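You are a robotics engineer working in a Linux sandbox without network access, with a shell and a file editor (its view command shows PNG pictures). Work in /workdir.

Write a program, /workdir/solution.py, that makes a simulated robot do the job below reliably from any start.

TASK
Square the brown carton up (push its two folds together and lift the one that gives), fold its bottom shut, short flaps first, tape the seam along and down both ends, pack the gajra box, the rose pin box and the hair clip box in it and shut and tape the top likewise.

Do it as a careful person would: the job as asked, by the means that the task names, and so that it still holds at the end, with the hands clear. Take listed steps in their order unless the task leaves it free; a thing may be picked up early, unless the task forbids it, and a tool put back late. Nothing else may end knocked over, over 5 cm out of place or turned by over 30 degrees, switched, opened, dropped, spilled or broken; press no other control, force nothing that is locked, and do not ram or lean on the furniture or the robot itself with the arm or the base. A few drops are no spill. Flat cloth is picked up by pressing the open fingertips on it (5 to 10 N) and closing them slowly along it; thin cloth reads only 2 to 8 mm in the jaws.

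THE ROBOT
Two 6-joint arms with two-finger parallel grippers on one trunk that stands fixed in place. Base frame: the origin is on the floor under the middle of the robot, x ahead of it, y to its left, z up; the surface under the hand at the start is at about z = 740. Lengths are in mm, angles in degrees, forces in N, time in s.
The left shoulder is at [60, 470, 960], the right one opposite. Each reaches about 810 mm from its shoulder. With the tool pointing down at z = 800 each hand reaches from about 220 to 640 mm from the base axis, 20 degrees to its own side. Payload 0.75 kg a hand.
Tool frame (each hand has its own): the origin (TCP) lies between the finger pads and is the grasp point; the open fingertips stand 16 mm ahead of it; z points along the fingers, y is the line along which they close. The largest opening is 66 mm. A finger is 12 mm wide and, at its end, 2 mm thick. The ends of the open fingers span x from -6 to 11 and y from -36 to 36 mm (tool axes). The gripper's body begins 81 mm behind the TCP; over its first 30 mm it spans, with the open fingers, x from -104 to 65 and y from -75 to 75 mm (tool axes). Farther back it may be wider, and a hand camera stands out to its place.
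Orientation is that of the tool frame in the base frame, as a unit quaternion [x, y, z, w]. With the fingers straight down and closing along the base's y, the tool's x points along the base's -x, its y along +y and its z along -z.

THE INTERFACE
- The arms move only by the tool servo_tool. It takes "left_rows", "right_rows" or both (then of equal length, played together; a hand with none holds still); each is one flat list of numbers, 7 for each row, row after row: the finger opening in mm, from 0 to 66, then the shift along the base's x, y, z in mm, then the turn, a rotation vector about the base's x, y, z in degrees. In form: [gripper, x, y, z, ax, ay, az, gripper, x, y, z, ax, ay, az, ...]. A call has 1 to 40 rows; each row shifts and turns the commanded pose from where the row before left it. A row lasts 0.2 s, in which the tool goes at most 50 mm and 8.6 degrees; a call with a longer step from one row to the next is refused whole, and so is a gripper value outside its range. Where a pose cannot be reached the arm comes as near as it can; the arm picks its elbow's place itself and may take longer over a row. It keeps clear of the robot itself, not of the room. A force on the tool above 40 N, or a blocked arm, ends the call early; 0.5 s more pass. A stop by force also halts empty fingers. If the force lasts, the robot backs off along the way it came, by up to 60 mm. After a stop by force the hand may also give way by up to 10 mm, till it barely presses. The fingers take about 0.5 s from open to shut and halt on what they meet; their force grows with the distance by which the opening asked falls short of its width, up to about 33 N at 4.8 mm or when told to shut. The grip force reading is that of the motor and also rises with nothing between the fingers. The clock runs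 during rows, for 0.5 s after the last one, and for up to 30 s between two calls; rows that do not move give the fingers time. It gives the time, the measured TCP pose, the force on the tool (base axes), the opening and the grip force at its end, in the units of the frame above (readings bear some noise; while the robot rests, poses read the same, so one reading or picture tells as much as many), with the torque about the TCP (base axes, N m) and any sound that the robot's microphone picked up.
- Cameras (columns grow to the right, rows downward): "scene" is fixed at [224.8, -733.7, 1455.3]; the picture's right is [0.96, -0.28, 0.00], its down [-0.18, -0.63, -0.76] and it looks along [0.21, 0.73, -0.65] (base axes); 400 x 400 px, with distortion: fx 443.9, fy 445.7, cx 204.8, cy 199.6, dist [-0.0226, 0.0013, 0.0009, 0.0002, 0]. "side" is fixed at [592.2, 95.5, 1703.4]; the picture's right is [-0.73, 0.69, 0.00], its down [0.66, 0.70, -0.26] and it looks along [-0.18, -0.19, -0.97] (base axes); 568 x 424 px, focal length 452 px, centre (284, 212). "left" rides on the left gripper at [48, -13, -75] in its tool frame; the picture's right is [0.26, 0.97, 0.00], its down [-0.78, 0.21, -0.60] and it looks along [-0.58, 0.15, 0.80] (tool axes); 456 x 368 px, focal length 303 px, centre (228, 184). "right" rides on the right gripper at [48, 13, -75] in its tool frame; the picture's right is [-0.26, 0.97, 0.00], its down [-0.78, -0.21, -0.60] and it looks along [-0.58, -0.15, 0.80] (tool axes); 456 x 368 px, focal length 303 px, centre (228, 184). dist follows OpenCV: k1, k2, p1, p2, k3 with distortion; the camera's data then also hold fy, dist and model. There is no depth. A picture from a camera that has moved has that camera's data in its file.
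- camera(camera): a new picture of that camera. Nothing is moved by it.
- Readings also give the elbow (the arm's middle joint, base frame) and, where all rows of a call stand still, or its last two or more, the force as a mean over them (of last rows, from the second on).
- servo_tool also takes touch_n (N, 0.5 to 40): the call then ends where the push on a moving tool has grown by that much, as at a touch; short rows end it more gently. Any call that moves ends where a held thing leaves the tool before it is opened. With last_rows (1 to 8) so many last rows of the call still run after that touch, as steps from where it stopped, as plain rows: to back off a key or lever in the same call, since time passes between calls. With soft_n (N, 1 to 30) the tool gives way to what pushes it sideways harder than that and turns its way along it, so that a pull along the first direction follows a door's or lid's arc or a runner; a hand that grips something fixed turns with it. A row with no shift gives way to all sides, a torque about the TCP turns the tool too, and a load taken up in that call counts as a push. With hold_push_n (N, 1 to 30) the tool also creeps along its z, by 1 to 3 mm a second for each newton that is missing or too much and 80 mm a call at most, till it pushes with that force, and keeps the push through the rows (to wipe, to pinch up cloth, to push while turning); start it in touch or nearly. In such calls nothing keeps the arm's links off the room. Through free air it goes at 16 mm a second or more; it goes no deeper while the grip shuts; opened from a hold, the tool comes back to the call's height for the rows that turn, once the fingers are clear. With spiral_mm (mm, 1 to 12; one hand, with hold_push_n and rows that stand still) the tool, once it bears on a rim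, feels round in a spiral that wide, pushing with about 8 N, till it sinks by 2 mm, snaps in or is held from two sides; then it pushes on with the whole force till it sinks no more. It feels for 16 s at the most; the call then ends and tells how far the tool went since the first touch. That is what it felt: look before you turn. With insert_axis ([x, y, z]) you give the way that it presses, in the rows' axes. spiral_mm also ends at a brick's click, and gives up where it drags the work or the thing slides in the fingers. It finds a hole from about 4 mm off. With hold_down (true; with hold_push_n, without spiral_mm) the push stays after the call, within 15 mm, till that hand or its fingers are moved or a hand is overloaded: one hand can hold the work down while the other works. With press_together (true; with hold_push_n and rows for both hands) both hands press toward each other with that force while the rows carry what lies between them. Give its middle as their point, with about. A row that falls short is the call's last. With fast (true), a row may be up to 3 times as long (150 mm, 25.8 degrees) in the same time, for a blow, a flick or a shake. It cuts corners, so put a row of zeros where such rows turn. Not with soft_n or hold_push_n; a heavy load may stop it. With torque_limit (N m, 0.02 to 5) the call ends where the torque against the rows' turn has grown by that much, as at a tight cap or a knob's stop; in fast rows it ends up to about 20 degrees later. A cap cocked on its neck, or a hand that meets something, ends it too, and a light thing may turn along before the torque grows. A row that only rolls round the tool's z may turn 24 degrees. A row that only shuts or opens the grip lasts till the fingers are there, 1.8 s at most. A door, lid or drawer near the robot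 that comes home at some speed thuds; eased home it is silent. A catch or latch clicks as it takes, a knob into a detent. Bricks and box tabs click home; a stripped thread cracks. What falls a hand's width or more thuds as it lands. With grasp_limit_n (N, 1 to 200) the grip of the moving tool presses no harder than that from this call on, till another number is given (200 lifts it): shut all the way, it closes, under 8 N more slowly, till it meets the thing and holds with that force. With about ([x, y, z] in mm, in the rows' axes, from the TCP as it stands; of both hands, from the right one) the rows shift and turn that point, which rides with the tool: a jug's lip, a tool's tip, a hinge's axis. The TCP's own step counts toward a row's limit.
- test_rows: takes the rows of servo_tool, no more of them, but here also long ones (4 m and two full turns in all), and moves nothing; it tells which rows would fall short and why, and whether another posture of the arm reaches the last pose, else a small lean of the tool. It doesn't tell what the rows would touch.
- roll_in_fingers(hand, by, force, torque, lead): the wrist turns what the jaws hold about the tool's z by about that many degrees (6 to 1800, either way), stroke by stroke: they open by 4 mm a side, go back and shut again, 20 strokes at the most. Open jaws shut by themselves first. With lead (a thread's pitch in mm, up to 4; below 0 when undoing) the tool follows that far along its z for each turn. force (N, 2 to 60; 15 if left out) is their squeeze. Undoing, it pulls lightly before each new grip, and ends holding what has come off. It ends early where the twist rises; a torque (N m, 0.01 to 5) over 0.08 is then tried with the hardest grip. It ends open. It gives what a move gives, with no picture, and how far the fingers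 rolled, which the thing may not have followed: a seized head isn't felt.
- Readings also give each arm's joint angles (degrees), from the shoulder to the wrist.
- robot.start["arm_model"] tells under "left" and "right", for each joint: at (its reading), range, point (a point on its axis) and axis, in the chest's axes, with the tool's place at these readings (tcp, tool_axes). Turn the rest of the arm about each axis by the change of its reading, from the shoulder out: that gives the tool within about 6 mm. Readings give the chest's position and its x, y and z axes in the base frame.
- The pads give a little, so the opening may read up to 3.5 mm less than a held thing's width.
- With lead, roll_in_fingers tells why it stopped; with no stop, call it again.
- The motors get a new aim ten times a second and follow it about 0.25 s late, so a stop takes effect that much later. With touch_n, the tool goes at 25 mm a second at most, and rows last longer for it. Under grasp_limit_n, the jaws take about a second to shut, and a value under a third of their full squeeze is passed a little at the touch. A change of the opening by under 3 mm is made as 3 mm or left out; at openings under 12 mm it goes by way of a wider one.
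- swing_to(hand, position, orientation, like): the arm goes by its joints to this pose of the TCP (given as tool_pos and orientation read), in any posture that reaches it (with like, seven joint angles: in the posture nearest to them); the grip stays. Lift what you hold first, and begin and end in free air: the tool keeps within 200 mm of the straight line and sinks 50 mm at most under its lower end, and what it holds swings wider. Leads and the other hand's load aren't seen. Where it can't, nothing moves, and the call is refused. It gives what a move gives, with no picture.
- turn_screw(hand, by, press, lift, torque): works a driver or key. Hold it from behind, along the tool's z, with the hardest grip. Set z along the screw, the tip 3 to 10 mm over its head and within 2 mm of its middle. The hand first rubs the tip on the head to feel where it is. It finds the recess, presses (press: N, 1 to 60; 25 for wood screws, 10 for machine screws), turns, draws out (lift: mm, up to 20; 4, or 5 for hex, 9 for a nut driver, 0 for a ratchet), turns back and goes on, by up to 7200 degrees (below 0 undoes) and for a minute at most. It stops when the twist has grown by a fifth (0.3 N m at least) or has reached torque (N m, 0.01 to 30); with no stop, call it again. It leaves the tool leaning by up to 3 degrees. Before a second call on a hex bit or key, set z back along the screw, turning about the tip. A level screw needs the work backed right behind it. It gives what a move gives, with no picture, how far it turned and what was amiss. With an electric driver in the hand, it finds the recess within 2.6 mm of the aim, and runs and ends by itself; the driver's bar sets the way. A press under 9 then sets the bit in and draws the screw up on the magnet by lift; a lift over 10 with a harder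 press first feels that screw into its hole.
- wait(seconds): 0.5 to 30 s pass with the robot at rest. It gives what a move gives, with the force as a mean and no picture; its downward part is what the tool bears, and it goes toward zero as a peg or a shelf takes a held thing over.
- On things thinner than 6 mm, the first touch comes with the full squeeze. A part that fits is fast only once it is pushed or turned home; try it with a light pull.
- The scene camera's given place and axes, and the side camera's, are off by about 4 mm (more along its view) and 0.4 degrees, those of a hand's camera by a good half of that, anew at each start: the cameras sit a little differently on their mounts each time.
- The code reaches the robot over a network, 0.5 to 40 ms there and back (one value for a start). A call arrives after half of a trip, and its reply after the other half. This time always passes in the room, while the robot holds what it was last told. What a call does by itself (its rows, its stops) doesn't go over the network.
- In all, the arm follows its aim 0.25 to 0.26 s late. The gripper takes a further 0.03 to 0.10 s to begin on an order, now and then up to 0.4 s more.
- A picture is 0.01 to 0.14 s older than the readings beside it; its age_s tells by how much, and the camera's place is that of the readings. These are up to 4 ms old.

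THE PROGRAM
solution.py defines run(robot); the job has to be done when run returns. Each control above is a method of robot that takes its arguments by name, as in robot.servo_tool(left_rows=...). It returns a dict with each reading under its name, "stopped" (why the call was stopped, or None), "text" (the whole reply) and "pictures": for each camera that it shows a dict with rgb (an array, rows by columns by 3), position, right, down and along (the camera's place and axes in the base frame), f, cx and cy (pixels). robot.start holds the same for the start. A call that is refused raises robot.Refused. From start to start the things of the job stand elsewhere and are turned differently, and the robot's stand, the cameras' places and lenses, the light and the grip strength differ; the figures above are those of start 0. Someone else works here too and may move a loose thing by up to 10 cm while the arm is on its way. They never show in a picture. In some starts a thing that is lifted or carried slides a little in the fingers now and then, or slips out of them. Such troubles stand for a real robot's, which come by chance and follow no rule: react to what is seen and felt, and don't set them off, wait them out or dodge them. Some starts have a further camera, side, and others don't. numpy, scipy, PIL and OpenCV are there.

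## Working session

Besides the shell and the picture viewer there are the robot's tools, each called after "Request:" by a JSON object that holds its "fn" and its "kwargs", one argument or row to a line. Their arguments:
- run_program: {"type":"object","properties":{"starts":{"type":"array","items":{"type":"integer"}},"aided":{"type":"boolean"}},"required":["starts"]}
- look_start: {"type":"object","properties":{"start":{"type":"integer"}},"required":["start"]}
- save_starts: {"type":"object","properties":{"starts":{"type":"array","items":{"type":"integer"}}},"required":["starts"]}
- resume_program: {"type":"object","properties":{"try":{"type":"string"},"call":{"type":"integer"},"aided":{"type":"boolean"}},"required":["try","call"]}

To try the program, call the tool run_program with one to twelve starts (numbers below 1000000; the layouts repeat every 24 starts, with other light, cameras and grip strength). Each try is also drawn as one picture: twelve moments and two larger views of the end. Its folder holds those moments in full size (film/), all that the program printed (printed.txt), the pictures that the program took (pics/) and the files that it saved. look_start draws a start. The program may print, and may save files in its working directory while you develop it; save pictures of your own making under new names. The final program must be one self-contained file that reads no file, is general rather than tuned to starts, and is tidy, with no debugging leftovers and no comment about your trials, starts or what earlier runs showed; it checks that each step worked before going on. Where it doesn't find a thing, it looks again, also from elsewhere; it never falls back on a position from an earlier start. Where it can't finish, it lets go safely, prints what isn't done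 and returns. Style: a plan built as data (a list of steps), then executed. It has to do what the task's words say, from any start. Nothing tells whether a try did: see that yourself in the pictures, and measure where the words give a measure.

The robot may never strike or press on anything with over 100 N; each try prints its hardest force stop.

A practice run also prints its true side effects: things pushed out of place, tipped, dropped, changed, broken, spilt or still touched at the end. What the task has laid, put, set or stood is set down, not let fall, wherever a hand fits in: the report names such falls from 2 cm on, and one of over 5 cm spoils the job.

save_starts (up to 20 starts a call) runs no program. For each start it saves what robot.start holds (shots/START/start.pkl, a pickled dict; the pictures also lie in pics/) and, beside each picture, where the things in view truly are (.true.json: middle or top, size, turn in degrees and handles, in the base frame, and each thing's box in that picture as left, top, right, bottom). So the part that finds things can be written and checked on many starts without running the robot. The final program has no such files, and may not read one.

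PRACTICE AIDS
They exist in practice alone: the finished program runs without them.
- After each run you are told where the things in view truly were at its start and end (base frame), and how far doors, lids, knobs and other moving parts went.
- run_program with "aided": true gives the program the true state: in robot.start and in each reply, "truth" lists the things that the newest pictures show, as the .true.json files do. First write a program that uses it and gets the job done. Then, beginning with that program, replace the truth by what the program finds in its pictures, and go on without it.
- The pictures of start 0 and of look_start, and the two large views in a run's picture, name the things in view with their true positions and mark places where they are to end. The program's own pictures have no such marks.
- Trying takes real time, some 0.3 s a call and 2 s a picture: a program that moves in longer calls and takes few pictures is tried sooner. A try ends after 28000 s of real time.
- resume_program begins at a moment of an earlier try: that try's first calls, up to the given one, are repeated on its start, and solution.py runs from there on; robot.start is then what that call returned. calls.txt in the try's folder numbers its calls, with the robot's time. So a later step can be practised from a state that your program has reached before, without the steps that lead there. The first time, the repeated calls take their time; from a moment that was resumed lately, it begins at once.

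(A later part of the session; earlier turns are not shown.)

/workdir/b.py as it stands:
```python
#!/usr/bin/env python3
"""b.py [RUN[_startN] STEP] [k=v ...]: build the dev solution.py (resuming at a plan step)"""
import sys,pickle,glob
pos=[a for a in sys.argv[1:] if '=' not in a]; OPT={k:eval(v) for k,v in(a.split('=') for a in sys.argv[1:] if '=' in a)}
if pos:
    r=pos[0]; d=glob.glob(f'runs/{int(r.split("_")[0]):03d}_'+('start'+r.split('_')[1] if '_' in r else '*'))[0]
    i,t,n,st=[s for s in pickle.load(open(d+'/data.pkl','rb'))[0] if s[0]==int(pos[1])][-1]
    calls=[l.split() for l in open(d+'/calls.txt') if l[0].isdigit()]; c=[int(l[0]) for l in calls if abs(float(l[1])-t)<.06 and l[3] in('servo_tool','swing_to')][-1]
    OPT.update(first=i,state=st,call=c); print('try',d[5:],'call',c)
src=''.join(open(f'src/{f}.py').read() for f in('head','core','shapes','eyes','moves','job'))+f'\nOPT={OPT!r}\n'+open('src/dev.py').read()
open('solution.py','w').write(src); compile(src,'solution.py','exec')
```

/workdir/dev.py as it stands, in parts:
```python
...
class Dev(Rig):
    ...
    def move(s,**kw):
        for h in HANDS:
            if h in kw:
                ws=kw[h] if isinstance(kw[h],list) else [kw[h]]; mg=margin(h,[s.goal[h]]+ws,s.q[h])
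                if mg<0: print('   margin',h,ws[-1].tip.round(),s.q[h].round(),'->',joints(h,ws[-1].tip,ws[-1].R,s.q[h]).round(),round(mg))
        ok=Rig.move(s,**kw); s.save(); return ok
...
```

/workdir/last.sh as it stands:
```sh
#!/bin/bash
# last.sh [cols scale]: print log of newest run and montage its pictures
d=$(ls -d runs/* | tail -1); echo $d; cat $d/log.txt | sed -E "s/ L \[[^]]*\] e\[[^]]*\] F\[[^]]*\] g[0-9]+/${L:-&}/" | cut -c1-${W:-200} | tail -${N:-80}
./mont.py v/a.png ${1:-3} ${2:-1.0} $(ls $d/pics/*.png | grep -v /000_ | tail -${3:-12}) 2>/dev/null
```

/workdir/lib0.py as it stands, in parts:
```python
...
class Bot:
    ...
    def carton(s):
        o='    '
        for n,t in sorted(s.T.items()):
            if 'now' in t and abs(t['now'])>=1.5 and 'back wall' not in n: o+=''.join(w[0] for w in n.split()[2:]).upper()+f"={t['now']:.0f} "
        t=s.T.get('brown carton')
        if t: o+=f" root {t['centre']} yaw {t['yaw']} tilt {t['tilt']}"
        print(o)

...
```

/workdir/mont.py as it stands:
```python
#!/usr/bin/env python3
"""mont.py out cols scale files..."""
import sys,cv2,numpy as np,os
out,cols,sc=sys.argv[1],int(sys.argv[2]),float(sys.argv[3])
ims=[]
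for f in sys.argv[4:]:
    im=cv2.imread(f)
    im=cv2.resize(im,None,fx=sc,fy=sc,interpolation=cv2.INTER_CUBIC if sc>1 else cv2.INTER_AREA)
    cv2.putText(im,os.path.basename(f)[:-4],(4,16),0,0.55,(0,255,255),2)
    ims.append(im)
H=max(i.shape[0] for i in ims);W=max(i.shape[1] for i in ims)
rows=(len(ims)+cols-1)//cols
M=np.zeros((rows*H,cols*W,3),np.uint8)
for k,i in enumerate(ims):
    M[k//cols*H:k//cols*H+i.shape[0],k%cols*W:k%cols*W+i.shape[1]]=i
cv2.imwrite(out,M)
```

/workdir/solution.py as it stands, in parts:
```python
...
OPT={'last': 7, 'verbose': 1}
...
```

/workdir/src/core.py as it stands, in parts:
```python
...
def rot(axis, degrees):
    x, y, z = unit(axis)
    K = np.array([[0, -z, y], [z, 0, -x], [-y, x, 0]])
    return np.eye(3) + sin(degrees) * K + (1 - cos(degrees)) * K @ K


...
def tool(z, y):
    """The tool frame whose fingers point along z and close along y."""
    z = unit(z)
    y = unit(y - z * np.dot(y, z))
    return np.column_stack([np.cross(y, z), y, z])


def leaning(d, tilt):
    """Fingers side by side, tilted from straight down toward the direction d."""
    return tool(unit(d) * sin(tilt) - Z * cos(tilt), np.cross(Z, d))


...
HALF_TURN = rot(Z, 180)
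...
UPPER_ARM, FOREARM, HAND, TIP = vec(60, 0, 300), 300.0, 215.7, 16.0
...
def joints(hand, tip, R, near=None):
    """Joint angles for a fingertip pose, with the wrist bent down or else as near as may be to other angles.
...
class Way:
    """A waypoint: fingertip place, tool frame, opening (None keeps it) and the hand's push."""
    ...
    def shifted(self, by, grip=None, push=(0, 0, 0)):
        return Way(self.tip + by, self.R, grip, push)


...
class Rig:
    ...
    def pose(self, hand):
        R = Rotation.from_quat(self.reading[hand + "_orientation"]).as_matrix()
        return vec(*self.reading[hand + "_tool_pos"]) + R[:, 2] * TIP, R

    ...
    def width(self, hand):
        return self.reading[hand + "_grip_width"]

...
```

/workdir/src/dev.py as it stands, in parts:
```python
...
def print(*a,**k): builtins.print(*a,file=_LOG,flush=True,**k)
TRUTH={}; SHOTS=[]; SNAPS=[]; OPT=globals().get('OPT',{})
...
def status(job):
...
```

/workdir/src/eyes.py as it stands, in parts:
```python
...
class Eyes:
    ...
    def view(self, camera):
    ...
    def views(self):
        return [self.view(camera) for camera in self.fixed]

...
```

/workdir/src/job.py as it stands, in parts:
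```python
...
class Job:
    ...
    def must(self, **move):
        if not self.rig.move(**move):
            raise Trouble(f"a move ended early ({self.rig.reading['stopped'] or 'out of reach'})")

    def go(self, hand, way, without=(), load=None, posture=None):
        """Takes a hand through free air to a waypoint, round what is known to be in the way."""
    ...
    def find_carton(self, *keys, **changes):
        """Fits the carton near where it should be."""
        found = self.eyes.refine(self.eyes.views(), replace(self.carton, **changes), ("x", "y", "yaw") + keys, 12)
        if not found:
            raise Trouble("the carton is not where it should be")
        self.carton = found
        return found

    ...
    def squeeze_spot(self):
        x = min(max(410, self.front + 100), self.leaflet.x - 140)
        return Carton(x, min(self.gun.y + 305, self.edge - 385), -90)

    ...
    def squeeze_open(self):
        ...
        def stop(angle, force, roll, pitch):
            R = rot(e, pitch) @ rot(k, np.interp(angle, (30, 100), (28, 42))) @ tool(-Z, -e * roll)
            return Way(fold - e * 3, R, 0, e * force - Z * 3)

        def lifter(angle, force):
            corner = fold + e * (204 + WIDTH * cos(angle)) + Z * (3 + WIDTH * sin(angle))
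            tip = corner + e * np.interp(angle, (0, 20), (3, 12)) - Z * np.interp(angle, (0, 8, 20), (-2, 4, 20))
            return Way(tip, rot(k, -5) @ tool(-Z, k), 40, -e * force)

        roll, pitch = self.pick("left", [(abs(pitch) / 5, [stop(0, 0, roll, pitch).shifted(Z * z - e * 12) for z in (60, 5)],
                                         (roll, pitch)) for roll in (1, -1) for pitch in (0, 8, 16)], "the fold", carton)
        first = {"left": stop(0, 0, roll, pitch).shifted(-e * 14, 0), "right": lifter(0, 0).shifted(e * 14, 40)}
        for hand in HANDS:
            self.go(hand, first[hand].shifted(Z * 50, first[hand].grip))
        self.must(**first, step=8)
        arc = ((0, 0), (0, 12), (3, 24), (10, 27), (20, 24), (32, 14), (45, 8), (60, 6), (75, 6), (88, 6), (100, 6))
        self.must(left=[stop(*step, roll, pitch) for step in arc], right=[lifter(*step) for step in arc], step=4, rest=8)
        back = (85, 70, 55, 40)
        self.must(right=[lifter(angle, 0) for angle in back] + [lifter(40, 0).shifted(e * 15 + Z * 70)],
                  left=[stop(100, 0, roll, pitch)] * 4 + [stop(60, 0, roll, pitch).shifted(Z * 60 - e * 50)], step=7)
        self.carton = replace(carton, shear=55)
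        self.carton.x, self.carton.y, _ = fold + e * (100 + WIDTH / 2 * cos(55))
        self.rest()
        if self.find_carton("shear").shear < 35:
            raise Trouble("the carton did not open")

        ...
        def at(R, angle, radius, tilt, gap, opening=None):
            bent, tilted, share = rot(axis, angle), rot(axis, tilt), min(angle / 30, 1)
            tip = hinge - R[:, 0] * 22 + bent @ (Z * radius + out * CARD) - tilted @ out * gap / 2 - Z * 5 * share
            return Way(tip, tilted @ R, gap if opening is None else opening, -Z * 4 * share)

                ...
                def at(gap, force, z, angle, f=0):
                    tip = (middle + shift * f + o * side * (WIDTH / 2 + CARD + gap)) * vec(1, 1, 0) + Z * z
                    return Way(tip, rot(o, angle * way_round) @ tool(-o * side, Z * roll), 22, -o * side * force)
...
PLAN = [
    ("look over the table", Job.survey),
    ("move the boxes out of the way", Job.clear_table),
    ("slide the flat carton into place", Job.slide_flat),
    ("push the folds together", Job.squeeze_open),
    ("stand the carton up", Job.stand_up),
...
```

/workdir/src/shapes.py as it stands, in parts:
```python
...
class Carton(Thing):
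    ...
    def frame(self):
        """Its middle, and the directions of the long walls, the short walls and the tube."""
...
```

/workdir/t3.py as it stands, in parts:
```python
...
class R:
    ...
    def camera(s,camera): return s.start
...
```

```bash
cd /workdir && cat e3.py; cat e4.py | head -50; for r in 004 005 006 007 008 009; do echo "# $r"; cat runs/$r*/log.txt | cut -c1-170 | head -24; done
```

```text
def run(robot):
    b=Bot(robot)
    P=robot.start['pictures']['side']; al=P['along']; ctr=P['position']+al*520
    b.go('left',[250,400,1000],DOWN)
    z=unit(Y-al*al[1]); out=[]
    for k,(y,g) in enumerate([(np.cross(al,z),66),(np.cross(al,z),0),(al,0),(al,66)]):
        R=tool(z,y)
        if k<2 and R[2,0]>0: R=tool(z,-y)
        p=ctr+z*80
        print(ik('right',p,R))
        b.go('right',p,R,g,still=5); b.show(); pic=b.cam('side')[0]
        out.append((pic,b.pose('right')))
    pickle.dump(out,open('sil.pkl','wb'))
def run(robot):
    b=Bot(robot)
    RL=rot(Y,-20)@rot(X,-25)@DOWN; RR=rot(Y,25)@rot(X,20)@rot(Z,40)@DOWN
    L=V(520,70,757); R=V(560,-350,757)
    b.play({'left':[(L+Z*100,RL,0)],'right':[(R+Z*100,RR,0)]},still=3)
    for d in [(0,0,-40),(0,0,-70),(0,0,-100),(20,0,-100),(-20,0,-100),(0,20,-100),(0,-20,-100),(20,20,-100),(-20,-20,-100),(20,-20,-100),(-20,20,-100),(0,0,-60),(0,0,-30),(0,0,50)]:
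        d=V(*d)*[1,1,.7]
        b.play({'left':[(L+d,RL,0)],'right':[(R+d,RR,0)]},step=10,still=5); b.show()
    for a in [X,-X,Y,-Y,Z,-Z]:
        b.play({'left':[(L-Z*50,rot(a,4)@RL,0)],'right':[(R-Z*50,rot(a,4)@RR,0)]},step=10,still=5); b.show()
# 004
# 005
# 006
[  48.4   -0.3   99.6  103.7   43.7 -120.1]
[8.3] : L [ 247.3  397.5 1004.9] e[-2.7 -2.5  4.9] F[ 1.6 -1.   1.3] g66.0/0.0 R [ 298.7   -5.9 1216.9] e[ 5.6 -0.5 -3.4] F[-1.5 -2.1 -0.7] g66.0/0.1
[  48.4   -0.3   99.6  103.7   43.7 -120.1]
[10.4] : L [ 247.3  397.5 1004.9] e[-2.7 -2.5  4.9] F[ 1.5 -1.   1.1] g66.0/0.0 R [ 298.8   -5.8 1217.4] e[ 5.7 -0.4 -2.9] F[-1.9 -2.1 -1. ] g0.0/23.6
[ 48.4  -0.3  99.6 103.7  43.7 149.9]
   extra {'right hand out of reach, approached as far as the arm can': 'row 10 (row 10: joint 6 at its end (1 is at the shoulder); short by 1.0 mm and 6.0 degrees)'}
   STOPPED None
[12.9] : L [ 247.3  397.5 1004.9] e[-2.7 -2.5  4.9] F[ 1.9 -1.   0.8] g66.0/0.1 R [ 296.7   -4.1 1216.7] e[0. 0. 0.] F[-1.7 -1.1 -0.9] g0.0/23.6
[ 48.4  -0.3  99.6 103.7  43.7 149.9]
   extra {'right hand out of reach, approached as far as the arm can': 'row 1 (row 1: joint 6 at its end (1 is at the shoulder); short by 2.0 mm and 5.0 degrees)'}
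   STOPPED None
[14.2] : L [ 247.3  397.5 1004.9] e[-2.7 -2.5  4.9] F[ 1.5 -0.6  1.1] g66.0/0.0 R [ 296.5   -4.3 1218.6] e[0. 0. 0.] F[-1.6 -1.  -1.2] g66.0/0.0
# 007
[ 443. -136.  740.] [ 0.  1. -0.] [ 1. -0.  0.]
[ 0.   1.  -0.2] [ 0.  -1.  -0.2]
[4.9] above: L [437.2  57.5 783.8] e[-5.8  0.7  3. ] F[ 0.1 -0.2  0.9] g40.0/0.1 R [ 440.7 -328.4  786.2] e[-2.3  0.9  5.5] F[0.3 0.4 1.1] g40.0/0.1
   STOPPED stopped in row 10 (left hand): the force on the tool changed by as much as was asked; the 
[7.3] touch: L [436.8  59.  759.3] e[0. 0. 0.] F[-1.   0.4  4.4] g40.0/0.1 R [ 440.5 -329.2  785.9] e[-2.5  0.1  5.2] F[ 0.1 -0.3  0.6] g40.0/0.0
[436.3  56.3 743.5]
   STOPPED stopped in row 12 (right hand): the force on the tool changed by as much as was asked; the
[10.2] touch: L [436.8  59.2 759.3] e[0.  0.2 0. ] F[-1.2  1.1  2.6] g40.0/0.0 R [ 442.6 -329.1  760.8] e[0. 0. 0.] F[ 0.7 -0.5  4.1] g39.7/0.2
[ 442.3 -325.6  745.2]
[12.5] in: L [445.9  41.2 759.6] e[2.9 2.4 3.8] F[-1.4  2.   1.1] g40.0/0.0 R [ 443.2 -327.6  760.3] e[  0.2 -20.3   4.6] F[ -8.  -10.7  16.6] g38.9/0.1
    BBF=0 BTF=0 BW=178 FBF=0 FTF=0 LBF=0 LTF=0 LW=2 RBF=-0 RTF=-0 RW=2  root [442.0, -68.0, 742.0] yaw -90.0 tilt 0
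[14.0] in: L [445.7  36.9 759.5] e[2.7 4.1 3.7] F[-3.   4.5  3. ] g40.0/0.1 R [ 446.2 -319.1  760.2] e[  3.2 -17.8   4.5] F[-4.2 -8.6  8.8] g39.7/0.1
    BBF=0 BTF=0 BW=178 FBF=0 FTF=0 LBF=0 LTF=0 LW=2 RBF=-0 RTF=-0 RW=2  root [439.0, -72.0, 742.0] yaw -88.0 tilt 0
[16.2] arc 8: L [448.5  40.2 759.4] e[5.5 5.4 0.6] F[-0.5  3.9  5.2] g40.0/0.0 R [ 441.  -315.1  770.7] e[ -2.  -12.1  -9.4] F[ 1.2 -4.2 -2.1] g40.0/0.9
    BBF=0 BTF=0 BW=178 FBF=0 FTF=0 LBF=0 LTF=0 LW=2 RBF=-0 RTF=-0 RW=2  root [430.0, -69.0, 745.0] yaw -87.0 tilt 2
[18.1] arc 15: L [450.5  42.5 759.4] e[7.5 7.7 0.6] F[-0.4  4.9  5.3] g40.0/0.1 R [ 444.3 -313.9  787.2] e[  1.3 -12.2  -9.1] F[ 3.  -6.3 -1.4] g40.0/0.0
    BBF=0 BTF=0 BW=178 FBF=0 FTF=0 LBF=-0 LTF=0 LW=2 RBF=-0 RTF=-0 RW=2  root [431.0, -66.0, 750.0] yaw -87.0 tilt 4
[20.2] arc 25: L [451.5  43.6 759.3] e[8.5 8.8 0.5] F[-0.6  6.3  5. ] g40.0/0.6 R [ 446.3 -313.3  811.4] e[  3.3 -17.4  -6.6] F[ 2.7 -9.4 -0.4] g40.0/0.4
    BBF=0 BTF=0 BW=178 FBF=0 FTF=0 LBF=-0 LTF=0 LW=2 RBF=-0 RTF=-0 RW=2  root [432.0, -65.0, 757.0] yaw -87.0 tilt 9
[22.1] arc 40: L [460.9  41.3 759.7] e[17.9 23.8  1.7] F[-3.2 15.6 14. ] g40.9/2.6 R [ 449.8 -317.1  826.9] e[  6.8 -18.6  -6.8] F[  2.4 -10.4   0.4] g40.0/0.1
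    BBF=0 BTF=0 BW=178 FBF=0 FTF=0 LBF=-0 LTF=0 LW=2 RBF=-0 RTF=-0 RW=2  root [439.0, -67.0, 763.0] yaw -88.0 tilt 12
[24.2] arc 55: L [473.7  34.9 760.5] e[30.7 34.9  3.6] F[-4.8 23.8 17.1] g40.9/2.5 R [ 453.5 -321.8  847.2] e[ 10.5 -29.2  -6.6] F[  1.2 -15.6   2.5] g40.0/0.0
    BBF=0 BTF=0 BW=178 FBF=0 FTF=0 LBF=-0 LTF=0 LW=2 RBF=-0 RTF=-0 RW=2  root [449.0, -74.0, 771.0] yaw -90.0 tilt 15
[26.5] arc 70: L [494.8  38.2 761.4] e[51.8 45.5  6.5] F[ 1.4 22.5  9.8] g39.4/0.0 R [ 461.5 -317.8  861.3] e[ 18.5 -46.7  -5.8] F[ -0.8 -24.2   6.1] g40.0/0.4
# 008
[ 443. -136.  740.] [ 0.  1. -0.] [ 1. -0.  0.]
   STOPPED stopped in row 9 (left hand): the force on the tool changed by as much as was asked; the c
[7.2] touch: L [436  53 757] e[0 0 0] F[-2  1  3] g0 R [ 441 -333  786] e[-2  0  6] F[-1  0  0] g40
[435.5  45.2 742.8]
   STOPPED stopped in row 13 (right hand): the force on the tool changed by as much as was asked; the
[10.3] touch: L [435  53 757] e[0 0 0] F[-1  0  1] g0 R [ 443 -331  759] e[0 0 0] F[-1 -1  6] g40
[ 442.8 -329.8  742.8]
[12.4] in: L [445  42 757] e[2 3 3] F[-3  4  2] g0 R [ 439 -320  759] e[-4 -4 -7] F[ 0 -1 -1] g40
    LW=2  root [443.0, -67.0, 742.0] yaw -90.0 tilt 0
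[13.9] in: L [445  42 757] e[5 6 3] F[-2  4  2] g0 R [ 436 -315  762] e[-5 -5 -8] F[ 0  0 -2] g40
    LW=2  root [443.0, -68.0, 742.0] yaw -90.0 tilt 0
[15.4] in: L [445  41 757] e[8 9 3] F[-3  6  4] g0 R [ 436 -315  766] e[ -2 -10  -8] F[ 1 -3 -2] g40
    LW=2  root [444.0, -69.0, 743.0] yaw -90.0 tilt 1
[16.9] in: L [445  40 757] e[11 13  3] F[-2  6  3] g0 R [ 436 -315  768] e[ -1 -14 -10] F[ 0 -4 -2] g40
    LW=2  root [444.0, -69.0, 743.0] yaw -90.0 tilt 1
[18.4] in: L [445  40 757] e[14 17  3] F[-4 10  5] g0 R [ 435 -314  772] e[  0 -19 -10] F[ 0 -6 -2] g40
    LW=2  root [444.0, -69.0, 744.0] yaw -90.0 tilt 2
[20.6] arc 15: L [446  43 757] e[3 6 0] F[-2  5  1] g0 R [ 446 -312  795] e[ 4 -8 -7] F[ 3 -3 -1] g40
    LW=2  root [447.0, -66.0, 751.0] yaw -89.0 tilt 6
[22.7] arc 25: L [447  44 757] e[4 7 0] F[-2  6  2] g0 R [ 449 -310  818] e[  6 -13  -6] F[ 3 -6 -1] g40
    LW=2  root [448.0, -64.0, 759.0] yaw -89.0 tilt 10
# 009
[8.2] : L [520  66 756] e[ 0 -4 27] F[-18  15  28] g0 R [ 558 -350  756] e[-2  0 27] F[-19  -6  29] g0
   STOPPED stopped in row 3 (right hand): the force on the tool passed its limit at 54 N (the readings are from after the stop); the commanded pose is now the measured on
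[9.2] : L [524  63 756] e[0 0 0] F[-16  14  28] g0 R [ 558 -350  757] e[0 0 0] F[-4 -2  9] g0
   STOPPED stopped in row 6 (right hand): the force on the tool passed its limit at 45 N (the readings are from after the stop); the commanded pose is now the measured on
[10.8] : L [528  59 757] e[0 0 0] F[0 2 3] g0 R [ 557 -350  757] e[0 0 0] F[ 0 -2  7] g0
   extra {'right hand out of reach, approached as far as the arm can': 'row 3 (row 3: joint 2 at its end (1 is at the shoulder); short by 5.0 mm and 0.0 degrees)', 'stops
   STOPPED None
[11.9] : L [533  56 756] e[0 0 0] F[-14  12  22] g0 R [ 561 -350  756] e[0 0 0] F[-22  -5  21] g0
   STOPPED stopped in row 4 (right hand): the force on the tool passed its limit at 50 N (the readings are from after the stop); the commanded pose is now the measured on
[13.2] : L [534  55 757] e[0 0 0] F[-4  4  9] g0 R [ 562 -350  759] e[0 0 0] F[-6  0  1] g0
   STOPPED stopped in row 5 (right hand): the force on the tool passed its limit at 40 N (the readings are from after the stop); the commanded pose is now the measured on
[14.6] : L [533  54 756] e[0 0 0] F[-5  5  7] g0 R [ 562 -350  758] e[0 0 0] F[-2 -1  4] g0
   STOPPED stopped in row 7 (left hand): the force on the tool passed its limit at 45 N (the readings are from after the stop); the commanded pose is now the measured one
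[16.5] : L [542  42 759] e[0 0 0] F[ 0 -2  3] g0 R [ 562 -350  758] e[0 0 0] F[-5 -2  5] g0
   extra {'right hand out of reach, approached as far as the arm can': 'row 3 (row 3: joint 2 at its end (1 is at the shoulder); short by 7.0 mm and 0.0 degrees)', 'stops
   STOPPED None
[17.6] : L [542  43 758] e[0 0 0] F[-1 -4 10] g1 R [ 572 -352  759] e[0 0 0] F[-31  -9  19] g0
   STOPPED stopped in row 6 (right hand): the force on the tool passed its limit at 50 N (the readings are from after the stop); the commanded pose is now the measured on
[19.2] : L [542  43 759] e[0 0 0] F[-2  0  2] g0 R [ 571 -353  758] e[0 0 0] F[-5  0  5] g0
   STOPPED stopped in row 5 (right hand): the force on the tool passed its limit at 43 N (the readings are from after the stop); the commanded pose is now the measured on
[20.6] : L [549  37 758] e[0 0 0] F[ 4 -3  2] g0 R [ 577 -357  758] e[0 0 0] F[-7 -3  6] g0
   STOPPED stopped in row 10 (right hand): the force on the tool passed its limit at 46 N (the readings are from after the stop); the commanded pose is now the measured o
[23.0] : L [532  55 759] e[0 0 0] F[-2  2  2] g0 R [ 575 -357  759] e[0 0 0] F[-2  0  3] g0
   STOPPED stopped in row 6 (right hand): the force on the tool passed its limit at 45 N (the readings are from after the stop); the commanded pose is now the measured oncat: 'runs/004*/log.txt': No such file or directory
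cat: 'runs/005*/log.txt': No such file or directory
```

```bash
cd /workdir && sed -n '/^def run/,$p' runs/017*/solution.py; grep -v "^    " runs/017*/log.txt | head -0; cat runs/016*/log.txt | cut -c1-170 | head -24
```

```text
def run(robot):
    b=Bot(robot); c,u,v=V(443,-136,740),Y,X
    def RLf(t): return rot(v,-t)@tool(-Z,u)
    RL=RLf(28); RR=rot(v,5)@tool(-Z,-v)
    b.cmd['left']=PT('left',c+u*173+Z*1,RL,0,-u*18)[:2]; b.cmd['right']=PT('right',c-u*177+Z*(8+18*.7),RR,40,u*18)[:2]; b.g={'left':0,'right':40}
    def corner(a,sh=0): return c+u*(-34-sh-140*np.cos(np.radians(a)))+Z*(3+140*np.sin(np.radians(a)))
    def arc(a,sh,tl,F,n=3):
        b.play({'left':[PT('left',c+u*(173-sh)+Z*0,RLf(tl),0,-u*F)],'right':[PT('right',corner(a,sh)-u*12-Z*20,RR,40,u*F)]},step=5,still=n); b.show(f'arc {a}'); b.carton()
    for a in [(20,0,28,14),(30,15,28,7),(45,40,30,4),(60,70,35,4),(75,85,42,4),(85,85,45,4),(95,85,47,4),(105,85,47,4)]: arc(*a)
    b.cam('side')
    for a in [(85,85,45,2),(75,85,45,1),(65,85,45,0),(50,85,45,0),(40,85,45,0)]: arc(*a)
    b.take(robot.wait(seconds=5)); b.carton()
    b.cam('scene','side')
[ 443. -136.  740.] [ 0.  1. -0.] [ 1. -0.  0.]
   STOPPED stopped in row 10 (left hand): the force on the tool changed
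[6.9] touch: L [436  52 757] e[-7  1  0] F[-2  1  4] g0 R [ 441 -330  788] e[-2  0  7] F[-1  0  0] g40
[436.2  44.5 742.7]
   STOPPED stopped in row 13 (right hand): the force on the tool change
[10.1] touch: L [436  52 757] e[-7  1  0] F[-2  2  2] g0 R [ 444 -328  759] e[1 1 0] F[-1  0  6] g40
[ 443.2 -326.7  743. ]
[12.4] in 2: L [434  43 759] e[-4  5  2] F[-3  4  2] g0 R [ 436 -314  761] e[-6 -6 -5] F[-1 -2 -1] g40
    LW=2  root [443.0, -66.0, 742.0] yaw -90.0 tilt 0
[15.3] in 10: L [433  42 759] e[15 28 -4] F[-3 16  4] g0 R [ 435 -314  762] e[  0 -30 -11] F[  2 -14  -2] g40
    LW=2  root [442.0, -67.0, 742.0] yaw -90.0 tilt 0
[17.4] in 14: L [433  42 760] e[26 40 -8] F[-2 19  4] g0 R [ 435 -313  765] e[  4 -42 -13] F[  2 -17  -1] g40
    LW=2  root [442.0, -67.0, 743.0] yaw -90.0 tilt 1
[19.5] in 18: L [433  42 760] e[ 36  52 -11] F[-5 28  6] g0 R [ 437 -312  770] e[ 11 -53 -12] F[  3 -24  -1] g40
    LW=6  root [442.0, -67.0, 742.0] yaw -89.0 tilt 0
[22.4] arc 20: L [431  41 760] e[ 8 21 -3] F[-1  9  0] g0 R [ 436 -313  778] e[  0 -24 -11] F[ 1 -8 -2] g40
    LW=8  root [441.0, -68.0, 743.0] yaw -89.0 tilt 0
[24.6] arc 30: L [432  41 760] e[ 1 12 -1] F[-3  9  3] g0 R [ 438 -310  802] e[ -1 -21  -9] F[ 1 -8 -2] g40
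    LW=8  root [442.0, -68.0, 749.0] yaw -89.0 tilt 4
[26.5] arc 40: L [434  38 759] e[-1 12  1] F[-6 12  6] g0 R [ 439 -310  820] e[ -1 -19 -10] F[ 1 -7 -1] g40
    LW=8  root [444.0, -71.0, 755.0] yaw -89.0 tilt 8
[28.8] arc 55: L [443  25 757] e[ 8 18 -1] F[-3  9  3] g0 R [ 439 -297  846] e[ -1 -13  -9] F[ 0 -6  0] g40
    LW=41  root [455.0, -85.0, 742.0] yaw -88.0 tilt 0
[31.1] arc 70: L [443   4 772] e[ 5  2 17] F[-4  8 15] g0 R [ 447 -287  870] e[  7 -23  -1] F[-1 -9  7] g40
```

```bash
cd /workdir && python3 - <<'E'
import re
s=open('src/job.py').read()
old=s[s.index("        arc = ((0, 0), (0, 12)"):s.index("        back = (85, 70, 55, 40)")]
new='''        for step in ((0, 3), (0, 10), (2, 15), (6, 19), (12, 19), (20, 16), (32, 10), (45, 6), (65, 5), (85, 4), (100, 4)):
            self.must(left=stop(*step, roll, pitch), right=lifter(*step), step=5, rest=1)
'''
s=s.replace(old,new)
s=s.replace("return Way(tip, rot(k, -5) @ tool(-Z, k), 40, -e * force)","return Way(tip, rot(k, -5) @ tool(-Z, k), 40, -e * force - Z * 3 * (angle == 0))")
open('src/job.py','w').write(s)
E
./b.py 63 3 last=7 verbose=2
```

```text
try 063_start1 call 35
```

Request:
{"fn": "resume_program", "kwargs": {
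  "try": "063_start1",
  "call": 35,
  "aided": true
}}

```text
start 1: the program ran to its end; ended at 103 s after 16 calls; force stops 0; side effects: carton is still touched; picture: runs/064_start1/film.png
truly, at the start (base frame, mm): brown carton middle [399.0, -132.0, 742.0], turned -96.0 degrees; gajra box middle [331.0, 94.0, 758.0], turned -87.0 degrees; brown carton inside top [360.0, -128.0, 813.0], turned -96.0 degrees; rose pin box middle [476.0, 47.0, 755.0], turned -46.0 degrees; hair clip box middle [611.0, 98.0, 757.0], turned 100.0 degrees; brown carton back wall middle [385.0, -271.0, 751.0], turned to 178.0 degrees (shut 90.0, open 0.0); brown carton back bottom flap middle [304.0, -263.0, 751.0], turned to 0.0 degrees (shut 90.0, open 0.0); brown carton right bottom flap middle [305.0, -293.0, 744.0], turned to -0.0 degrees (shut 90.0, open 0.0); brown carton front bottom flap middle [318.0, -124.0, 742.0], turned to 0.0 degrees (shut 90.0, open 0.0); brown carton left wall middle [402.0, -102.0, 748.0], turned to 2.0 degrees (shut 90.0, open 0.0); brown carton left bottom flap middle [325.0, -94.0, 748.0], turned to 0.0 degrees (shut 90.0, open 0.0); brown carton back top flap middle [466.0, -279.0, 751.0], turned to 0.0 degrees (shut 90.0, open 0.0); brown carton front top flap middle [480.0, -140.0, 742.0], turned to 0.0 degrees (shut 90.0, open 0.0); brown carton left top flap middle [479.0, -110.0, 748.0], turned to 0.0 degrees (shut 90.0, open 0.0); red tape gun middle [471.0, -481.0, 769.0], turned 2.0 degrees; carton leaflet middle [741.0, -231.0, 873.0], turned -89.0 degrees
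truly, at the end (base frame, mm): brown carton middle [423.0, -125.0, 742.0], turned -91.0 degrees; gajra box middle [321.0, 153.0, 758.0], turned -180.0 degrees; brown carton inside top [383.0, -124.0, 814.0], turned -91.0 degrees; rose pin box middle [461.0, 154.0, 755.0], turned 0.0 degrees; hair clip box middle [611.0, 98.0, 757.0], turned 100.0 degrees; brown carton left wall middle [424.0, -95.0, 748.0], turned to 2.0 degrees (shut 90.0, open 0.0); brown carton right wall middle [420.0, -295.0, 744.0], turned to 2.0 degrees (shut 90.0, open 0.0); brown carton right bottom flap middle [342.0, -293.0, 744.0], turned to 0.0 degrees (shut 90.0, open 0.0); brown carton back wall middle [420.0, -265.0, 751.0], turned to 178.0 degrees (shut 90.0, open 0.0); brown carton left top flap middle [501.0, -96.0, 748.0], turned to 0.0 degrees (shut 90.0, open 0.0); brown carton left bottom flap middle [346.0, -93.0, 748.0], turned to 0.0 degrees (shut 90.0, open 0.0); brown carton right top flap middle [497.0, -296.0, 744.0], turned to -0.0 degrees (shut 90.0, open 0.0); brown carton back bottom flap middle [339.0, -263.0, 751.0], turned to 0.1 degrees (shut 90.0, open 0.0); brown carton front top flap middle [504.0, -126.0, 742.0], turned to 0.1 degrees (shut 90.0, open 0.0); red tape gun middle [471.0, -481.0, 769.0], turned 2.0 degrees; brown carton front bottom flap middle [342.0, -123.0, 742.0], turned to 0.2 degrees (shut 90.0, open 0.0)
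truly, parts that move: brown carton back wall turns from 90 (shut) to 0 (open) degrees: 178 at the start, 178 to 178 on the way, 178 at the end; brown carton back bottom flap turns from 90 (shut) to 0 (open) degrees: 0 at the start, 0 to 0.1 on the way, 0.1 at the end; brown carton right bottom flap turns from 90 (shut) to 0 (open) degrees: -0 at the start, -0 to -0 on the way, 0 at the end; brown carton front bottom flap turns from 90 (shut) to 0 (open) degrees: 0 at the start, 0 to 0.2 on the way, 0.2 at the end; brown carton left wall turns from 90 (shut) to 0 (open) degrees: 2 at the start, 2 to 2 on the way, 2 at the end; brown carton left bottom flap turns from 90 (shut) to 0 (open) degrees: 0 at the start, 0 to 0 on the way, 0 at the end; brown carton back top flap turns from 90 (shut) to 0 (open) degrees: 0 at the start, 0 to 0 on the way, 0 at the end; brown carton front top flap turns from 90 (shut) to 0 (open) degrees: 0 at the start, 0 to 0.1 on the way, 0.1 at the end
```

```bash
cd /workdir && ./last.sh 4 0.7 12
```

```text
runs/064_start1
== 3 push the folds together [85|35] T 421,-201,-92 sh2
  carton 416,-200,-92 sh2 err -5,1,0 T 421,-201,-92 sh2
   [98|41] L[423 -15 744] e[-1 -2 4] F[-5 5 4] g0 R[408 -389 745] e[0 1 0] F[0 1 2] g40 T 421,-201,-92 sh2
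   [99|43] L[427 -25 744] e[4 2 4] F[-4 10 9] g0 R[408 -371 743] e[-1 6 -2] F[-2 -1 1] g40 T 420,-194,-92 sh2
   [100|45] L[427 -26 744] e[4 1 4] F[-1 15 5] g0 R[408 -371 743] e[-1 6 -2] F[-1 -11 0] g40 T 421,-194,-92 sh2
   [101|47] L[427 -27 744] e[4 0 4] F[2 18 5] g0 R[410 -371 750] e[1 6 1] F[ 1 -18 -1] g40 T 422,-195,-91 sh2
   STOPPED stopped in row 3 (left hand): the arm was blocked (hand on something outside); the commanded pose is now the m
   [102|49] L[426 -27 744] e[0 0 0] F[-2 2 0] g0 R[412 -370 757] e[0 0 0] F[1 1 0] g40 T 422,-195,-91 sh2
!! FAILED Trouble('a move ended early (stopped in row 3 (left hand): the arm was blocked (hand on something outside); the commanded pose is now the measured one)') ['run:1486', 'squeeze_open:998', 'mu
[102|51] L[426 -27 744] e[0 0 0] F[-2 2 0] g0 R[412 -370 757] e[0 0 0] F[1 1 0] g40 T 422,-195,-91 sh2
real 16s
```

```bash
cd /workdir && python3 - <<'E'
s=open('src/job.py').read()
s=s.replace("self.edge - 385), -90)","self.edge - 385), -80)")
s=s.replace("((0, 3), (0, 10), (2, 15), (6, 19), (12, 19), (20, 16),","((0, 3), (0, 10), (1, 14), (2,16), (3, 18), (5, 20), (8, 20), (12, 19), (20, 16),")
open('src/job.py','w').write(s)
s=open('src/dev.py').read()
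s=s.replace("""g{rig.width(h):.0f}\"""","""g{rig.width(h):.0f}"+(f" lag{lag:.0f}" if (lag:=np.linalg.norm(rig.sent[h][0]-p+R[:,2]*TIP))>25 else '')""")
open('src/dev.py','w').write(s)
E
./b.py 63 2 last=7 verbose=2
```

```text
try 063_start1 call 28
```

Request:
{"fn": "resume_program", "kwargs": {
  "try": "063_start1",
  "call": 28,
  "aided": true
}}

```text
start 1: the program ran to its end; ended at 106 s after 30 calls; force stops 0; side effects: carton is still touched; picture: runs/065_start1/film.png
truly, at the start (base frame, mm): brown carton middle [399.0, -132.0, 742.0], turned -96.0 degrees; gajra box middle [331.0, 94.0, 758.0], turned -87.0 degrees; brown carton inside top [360.0, -128.0, 813.0], turned -96.0 degrees; rose pin box middle [476.0, 47.0, 755.0], turned -46.0 degrees; hair clip box middle [611.0, 98.0, 757.0], turned 100.0 degrees; brown carton back wall middle [385.0, -271.0, 751.0], turned to 178.0 degrees (shut 90.0, open 0.0); brown carton back bottom flap middle [304.0, -263.0, 751.0], turned to 0.0 degrees (shut 90.0, open 0.0); brown carton right bottom flap middle [305.0, -293.0, 744.0], turned to -0.0 degrees (shut 90.0, open 0.0); brown carton front bottom flap middle [318.0, -124.0, 742.0], turned to 0.0 degrees (shut 90.0, open 0.0); brown carton left wall middle [402.0, -102.0, 748.0], turned to 2.0 degrees (shut 90.0, open 0.0); brown carton left bottom flap middle [325.0, -94.0, 748.0], turned to 0.0 degrees (shut 90.0, open 0.0); brown carton back top flap middle [466.0, -279.0, 751.0], turned to 0.0 degrees (shut 90.0, open 0.0); brown carton front top flap middle [480.0, -140.0, 742.0], turned to 0.0 degrees (shut 90.0, open 0.0); brown carton left top flap middle [479.0, -110.0, 748.0], turned to 0.0 degrees (shut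 90.0, open 0.0); red tape gun middle [471.0, -481.0, 769.0], turned 2.0 degrees; carton leaflet middle [741.0, -231.0, 873.0], turned -89.0 degrees
truly, at the end (base frame, mm): brown carton middle [405.0, -127.0, 743.0], turned -79.0 degrees; gajra box middle [321.0, 153.0, 758.0], turned -180.0 degrees; brown carton inside top [366.0, -135.0, 814.0], turned -79.0 degrees; rose pin box middle [461.0, 154.0, 755.0], turned 0.0 degrees; hair clip box middle [611.0, 98.0, 757.0], turned 100.0 degrees; brown carton left wall middle [400.0, -97.0, 749.0], turned to 2.0 degrees (shut 90.0, open 0.0); brown carton right wall middle [437.0, -294.0, 744.0], turned to 2.0 degrees (shut 90.0, open 0.0); brown carton right bottom flap middle [361.0, -308.0, 744.0], turned to -0.0 degrees (shut 90.0, open 0.0); brown carton back wall middle [431.0, -264.0, 750.0], turned to 178.0 degrees (shut 90.0, open 0.0); brown carton left bottom flap middle [324.0, -112.0, 749.0], turned to 0.0 degrees (shut 90.0, open 0.0); brown carton left top flap middle [476.0, -83.0, 749.0], turned to 0.0 degrees (shut 90.0, open 0.0); brown carton right top flap middle [513.0, -280.0, 744.0], turned to 0.0 degrees (shut 90.0, open 0.0); red tape gun middle [471.0, -481.0, 769.0], turned 2.0 degrees; brown carton back bottom flap middle [351.0, -279.0, 750.0], turned to 0.0 degrees (shut 90.0, open 0.0); brown carton front bottom flap middle [325.0, -142.0, 743.0], turned to 0.1 degrees (shut 90.0, open 0.0); brown carton front top flap middle [485.0, -112.0, 743.0], turned to 0.1 degrees (shut 90.0, open 0.0)
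truly, parts that move: brown carton back wall turns from 90 (shut) to 0 (open) degrees: 178 at the start, 178 to 178 on the way, 178 at the end; brown carton back bottom flap turns from 90 (shut) to 0 (open) degrees: 0 at the start, 0 to 0 on the way, 0 at the end; brown carton right bottom flap turns from 90 (shut) to 0 (open) degrees: -0 at the start, -0 to -0 on the way, -0 at the end; brown carton front bottom flap turns from 90 (shut) to 0 (open) degrees: 0 at the start, 0 to 0.1 on the way, 0.1 at the end; brown carton left wall turns from 90 (shut) to 0 (open) degrees: 2 at the start, 2 to 2 on the way, 2 at the end; brown carton left bottom flap turns from 90 (shut) to 0 (open) degrees: 0 at the start, 0 to 0 on the way, 0 at the end; brown carton back top flap turns from 90 (shut) to 0 (open) degrees: 0 at the start, 0 to 0 on the way, 0 at the end; brown carton front top flap turns from 90 (shut) to 0 (open) degrees: 0 at the start, 0 to 0.1 on the way, 0.1 at the end
```

```bash
cd /workdir && ./last.sh 4 0.7 12
```

```text
runs/065_start1
== 2 slide the flat carton into place [63|28] T 392,-202,-96 sh2
  carton 387,-202,-96 sh2 err -5,-0,-0 T 392,-202,-96 sh2
   [77|34] L[394 -94 783] e[3 3 -4] F[1 -1 -2] g0 lag35 R[430 -304 788] e[2 0 1] F[1 0 -2] g0 T 420,-199,-80 sh2
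  carton 415,-200,-80 sh2 err -4,-2,0 T 420,-199,-80 sh2
== 3 push the folds together [86|38] T 420,-199,-80 sh2
  carton 415,-200,-80 sh2 err -4,-2,0 T 420,-199,-80 sh2
   [99|44] L[382 -18 744] e[-1 -2 4] F[-4 6 7] g0 R[449 -388 745] e[0 0 0] F[0 0 1] g40 T 420,-199,-80 sh2
   [101|46] L[387 -27 744] e[2 3 4] F[-8 18 14] g0 R[442 -369 743] e[-4 6 -2] F[0 -3 1] g40 T 418,-193,-80 sh2
   [102|48] L[388 -29 744] e[3 1 4] F[-4 17 6] g0 lag39 R[442 -370 743] e[-4 5 -2] F[ 3 -13 1] g40 lag29 T 418,-194,-80 sh2
   [103|50] L[388 -30 744] e[3 1 4] F[-4 19 3] g0 lag51 R[443 -370 744] e[-4 5 -3] F[ 4 -18 -1] g40 lag44 T 418,-195,-80 sh2
   [104|52] L[387 -30 744] e[2 0 4] F[-4 21 2] g0 lag57 R[445 -369 749] e[-2 6 1] F[ 6 -20 0] g40 lag50 T 420,-195,-80 sh2
   [105|54] L[387 -30 744] e[2 0 4] F[-6 26 2] g0 lag63 R[446 -369 751] e[0 7 1] F[ 8 -23 -1] g40 lag55 T 420,-194,-80 sh2
   STOPPED stopped in row 2 (right hand): the arm was blocked; the commanded pose is now the measured one
   [106|56] L[385 -31 744] e[0 0 0] F[-2 1 4] g0 R[445 -369 754] e[0 0 0] F[-1 0 0] g40 T 418,-196,-79 sh2
!! FAILED Trouble('a move ended early (stopped in row 2 (right hand): the arm was blocked; the commanded pose is now the measured one)') ['run:1486', 'squeeze_open:998', 'must:756']
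[106|58] L[385 -31 744] e[0 0 0] F[-2 1 4] g0 R[445 -369 754] e[0 0 0] F[-1 0 0] g40 T 418,-196,-79 sh2
real 31s
```

```bash
cd /workdir && python3 - <<'E'
s=open('b.py').read()
s=s.replace("+open('src/dev.py').read()","+open('src/dev.py').read()+(open(f\"x{OPT['x']}.py\").read() if 'x' in OPT else '')")
open('b.py','w').write(s)
s=open('src/job.py').read()
s=s.replace("min(self.gun.y + 305, self.edge - 385), -80)","min(self.gun.y + 345, self.edge - 300), -80)")
open('src/job.py','w').write(s)
E
cat > x1.py <<'E'

def lw(job,tag=''):
    job.rig.robot.camera(camera='side'); print(tag,'LW',TRUTH['brown carton left wall']['now'],status(job))
def exp(self):
    rig=self.rig; carton=self.find_carton(); _,e,_,k=carton.frame()
    RL=rot(k,OPT.get('tl',40))@tool(-Z,-e*OPT.get('rl',1)); RR=leaning(-e,OPT.get('tr',30))@(HALF_TURN if OPT.get('rr') else np.eye(3))
    print(joints('left',carton.at(-173),RL),joints('right',carton.at(178),RR))
    def L(F,off=0): return Way(carton.at(-172-off),RL,0,e*F-Z*2)
    def R(F,z,off=0,dn=0): return Way(carton.at(176+off,0,z),RR,40,-e*F-Z*dn)
    self.go('left',L(0,14).shifted(Z*50,0)); self.go('right',R(0,790,20))
    rig.move(left=L(0,14),right=R(0,741,20,5),step=6,rest=2); z0=rig.pose('right')[0][2]; lw(self,'table')
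    for h in OPT.get('hs',(6,)):
        z=z0+h-1
        rig.move(left=L(1,3),right=R(0,z,14),step=3,rest=2,free=0)
        for i in range(3):
            err=rig.pose('right')[0][2]-(z0+h-1)
            if abs(err)<.6: break
            z-=err; rig.move(right=R(0,z,14),rest=2)
        lw(self,f'h {h} z0 {z0:.1f} {rig.pose("right")[0][2]:.1f}')
        for F in (3,7,10,12,14,16,17.5):
            ok=rig.move(left=L(F),right=R(F,z),step=4,rest=1); lw(self,f' F{F} z{rig.pose("right")[0][2]:.1f}')
            if not ok or TRUTH['brown carton left wall']['now']>6: break
        if TRUTH['brown carton left wall']['now']>6: break
        rig.move(left=L(1),right=R(0,z),step=4)
    self.eyes.views(); self.eyes.view('right'); self.eyes.view('left')
PLAN[3]=('exp',exp)
E
./b.py 63 2 last=3 x=1 hs=6,4,8
```

```text
try 063_start1 call 28
```

Request:
{"fn": "resume_program", "kwargs": {
  "try": "063_start1",
  "call": 28,
  "aided": true
}}

```text
start 1: the program ran to its end; ended at 135 s after 74 calls; force stops 0; side effects: gajra box is still touched; picture: runs/066_start1/film.png
truly, at the start (base frame, mm): brown carton middle [399.0, -132.0, 742.0], turned -96.0 degrees; gajra box middle [331.0, 94.0, 758.0], turned -87.0 degrees; brown carton inside top [360.0, -128.0, 813.0], turned -96.0 degrees; rose pin box middle [476.0, 47.0, 755.0], turned -46.0 degrees; hair clip box middle [611.0, 98.0, 757.0], turned 100.0 degrees; brown carton back wall middle [385.0, -271.0, 751.0], turned to 178.0 degrees (shut 90.0, open 0.0); brown carton back bottom flap middle [304.0, -263.0, 751.0], turned to 0.0 degrees (shut 90.0, open 0.0); brown carton right bottom flap middle [305.0, -293.0, 744.0], turned to -0.0 degrees (shut 90.0, open 0.0); brown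 carton front bottom flap middle [318.0, -124.0, 742.0], turned to 0.0 degrees (shut 90.0, open 0.0); brown carton left wall middle [402.0, -102.0, 748.0], turned to 2.0 degrees (shut 90.0, open 0.0); brown carton left bottom flap middle [325.0, -94.0, 748.0], turned to 0.0 degrees (shut 90.0, open 0.0); brown carton back top flap middle [466.0, -279.0, 751.0], turned to 0.0 degrees (shut 90.0, open 0.0); brown carton front top flap middle [480.0, -140.0, 742.0], turned to 0.0 degrees (shut 90.0, open 0.0); brown carton left top flap middle [479.0, -110.0, 748.0], turned to 0.0 degrees (shut 90.0, open 0.0); red tape gun middle [471.0, -481.0, 769.0], turned 2.0 degrees; carton leaflet middle [741.0, -231.0, 873.0], turned -89.0 degrees
truly, at the end (base frame, mm): gajra box middle [317.0, 97.0, 768.0], turned -173.0 degrees; brown carton inside top [379.0, -20.0, 813.0], turned -88.0 degrees; rose pin box middle [461.0, 154.0, 755.0], turned 0.0 degrees; hair clip box middle [611.0, 98.0, 757.0], turned 100.0 degrees; brown carton left bottom flap middle [340.0, 9.0, 748.0], turned to 0.0 degrees (shut 90.0, open 0.0); brown carton left wall middle [417.0, 12.0, 748.0], turned to 2.0 degrees (shut 90.0, open 0.0); brown carton front bottom flap middle [337.0, -21.0, 742.0], turned to 0.1 degrees (shut 90.0, open 0.0); brown carton left top flap middle [494.0, 15.0, 748.0], turned to 0.0 degrees (shut 90.0, open 0.0); brown carton right wall middle [425.0, -188.0, 744.0], turned to 2.0 degrees (shut 90.0, open 0.0); brown carton front top flap middle [500.0, -15.0, 742.0], turned to 0.0 degrees (shut 90.0, open 0.0); brown carton right top flap middle [503.0, -185.0, 744.0], turned to -0.0 degrees (shut 90.0, open 0.0); brown carton back wall middle [424.0, -158.0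, 751.0], turned to 178.0 degrees (shut 90.0, open 0.0); brown carton back top flap middle [505.0, -154.0, 751.0], turned to 0.0 degrees (shut 90.0, open 0.0); red tape gun middle [471.0, -481.0, 769.0], turned 2.0 degrees; brown carton back bottom flap middle [343.0, -161.0, 751.0], turned to 0.0 degrees (shut 90.0, open 0.0); carton leaflet middle [741.0, -231.0, 873.0], turned -89.0 degrees
truly, parts that move: brown carton back wall turns from 90 (shut) to 0 (open) degrees: 178 at the start, 178 to 178 on the way, 178 at the end; brown carton back bottom flap turns from 90 (shut) to 0 (open) degrees: 0 at the start, 0 to 0 on the way, 0 at the end; brown carton right bottom flap turns from 90 (shut) to 0 (open) degrees: -0 at the start, -0 to -0 on the way, 0 at the end; brown carton front bottom flap turns from 90 (shut) to 0 (open) degrees: 0 at the start, 0 to 0.1 on the way, 0.1 at the end; brown carton left wall turns from 90 (shut) to 0 (open) degrees: 2 at the start, 2 to 2 on the way, 2 at the end; brown carton left bottom flap turns from 90 (shut) to 0 (open) degrees: 0 at the start, 0 to 0 on the way, 0 at the end; brown carton back top flap turns from 90 (shut) to 0 (open) degrees: 0 at the start, 0 to 0 on the way, 0 at the end; brown carton front top flap turns from 90 (shut) to 0 (open) degrees: 0 at the start, 0 to 0 on the way, 0 at the end
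```

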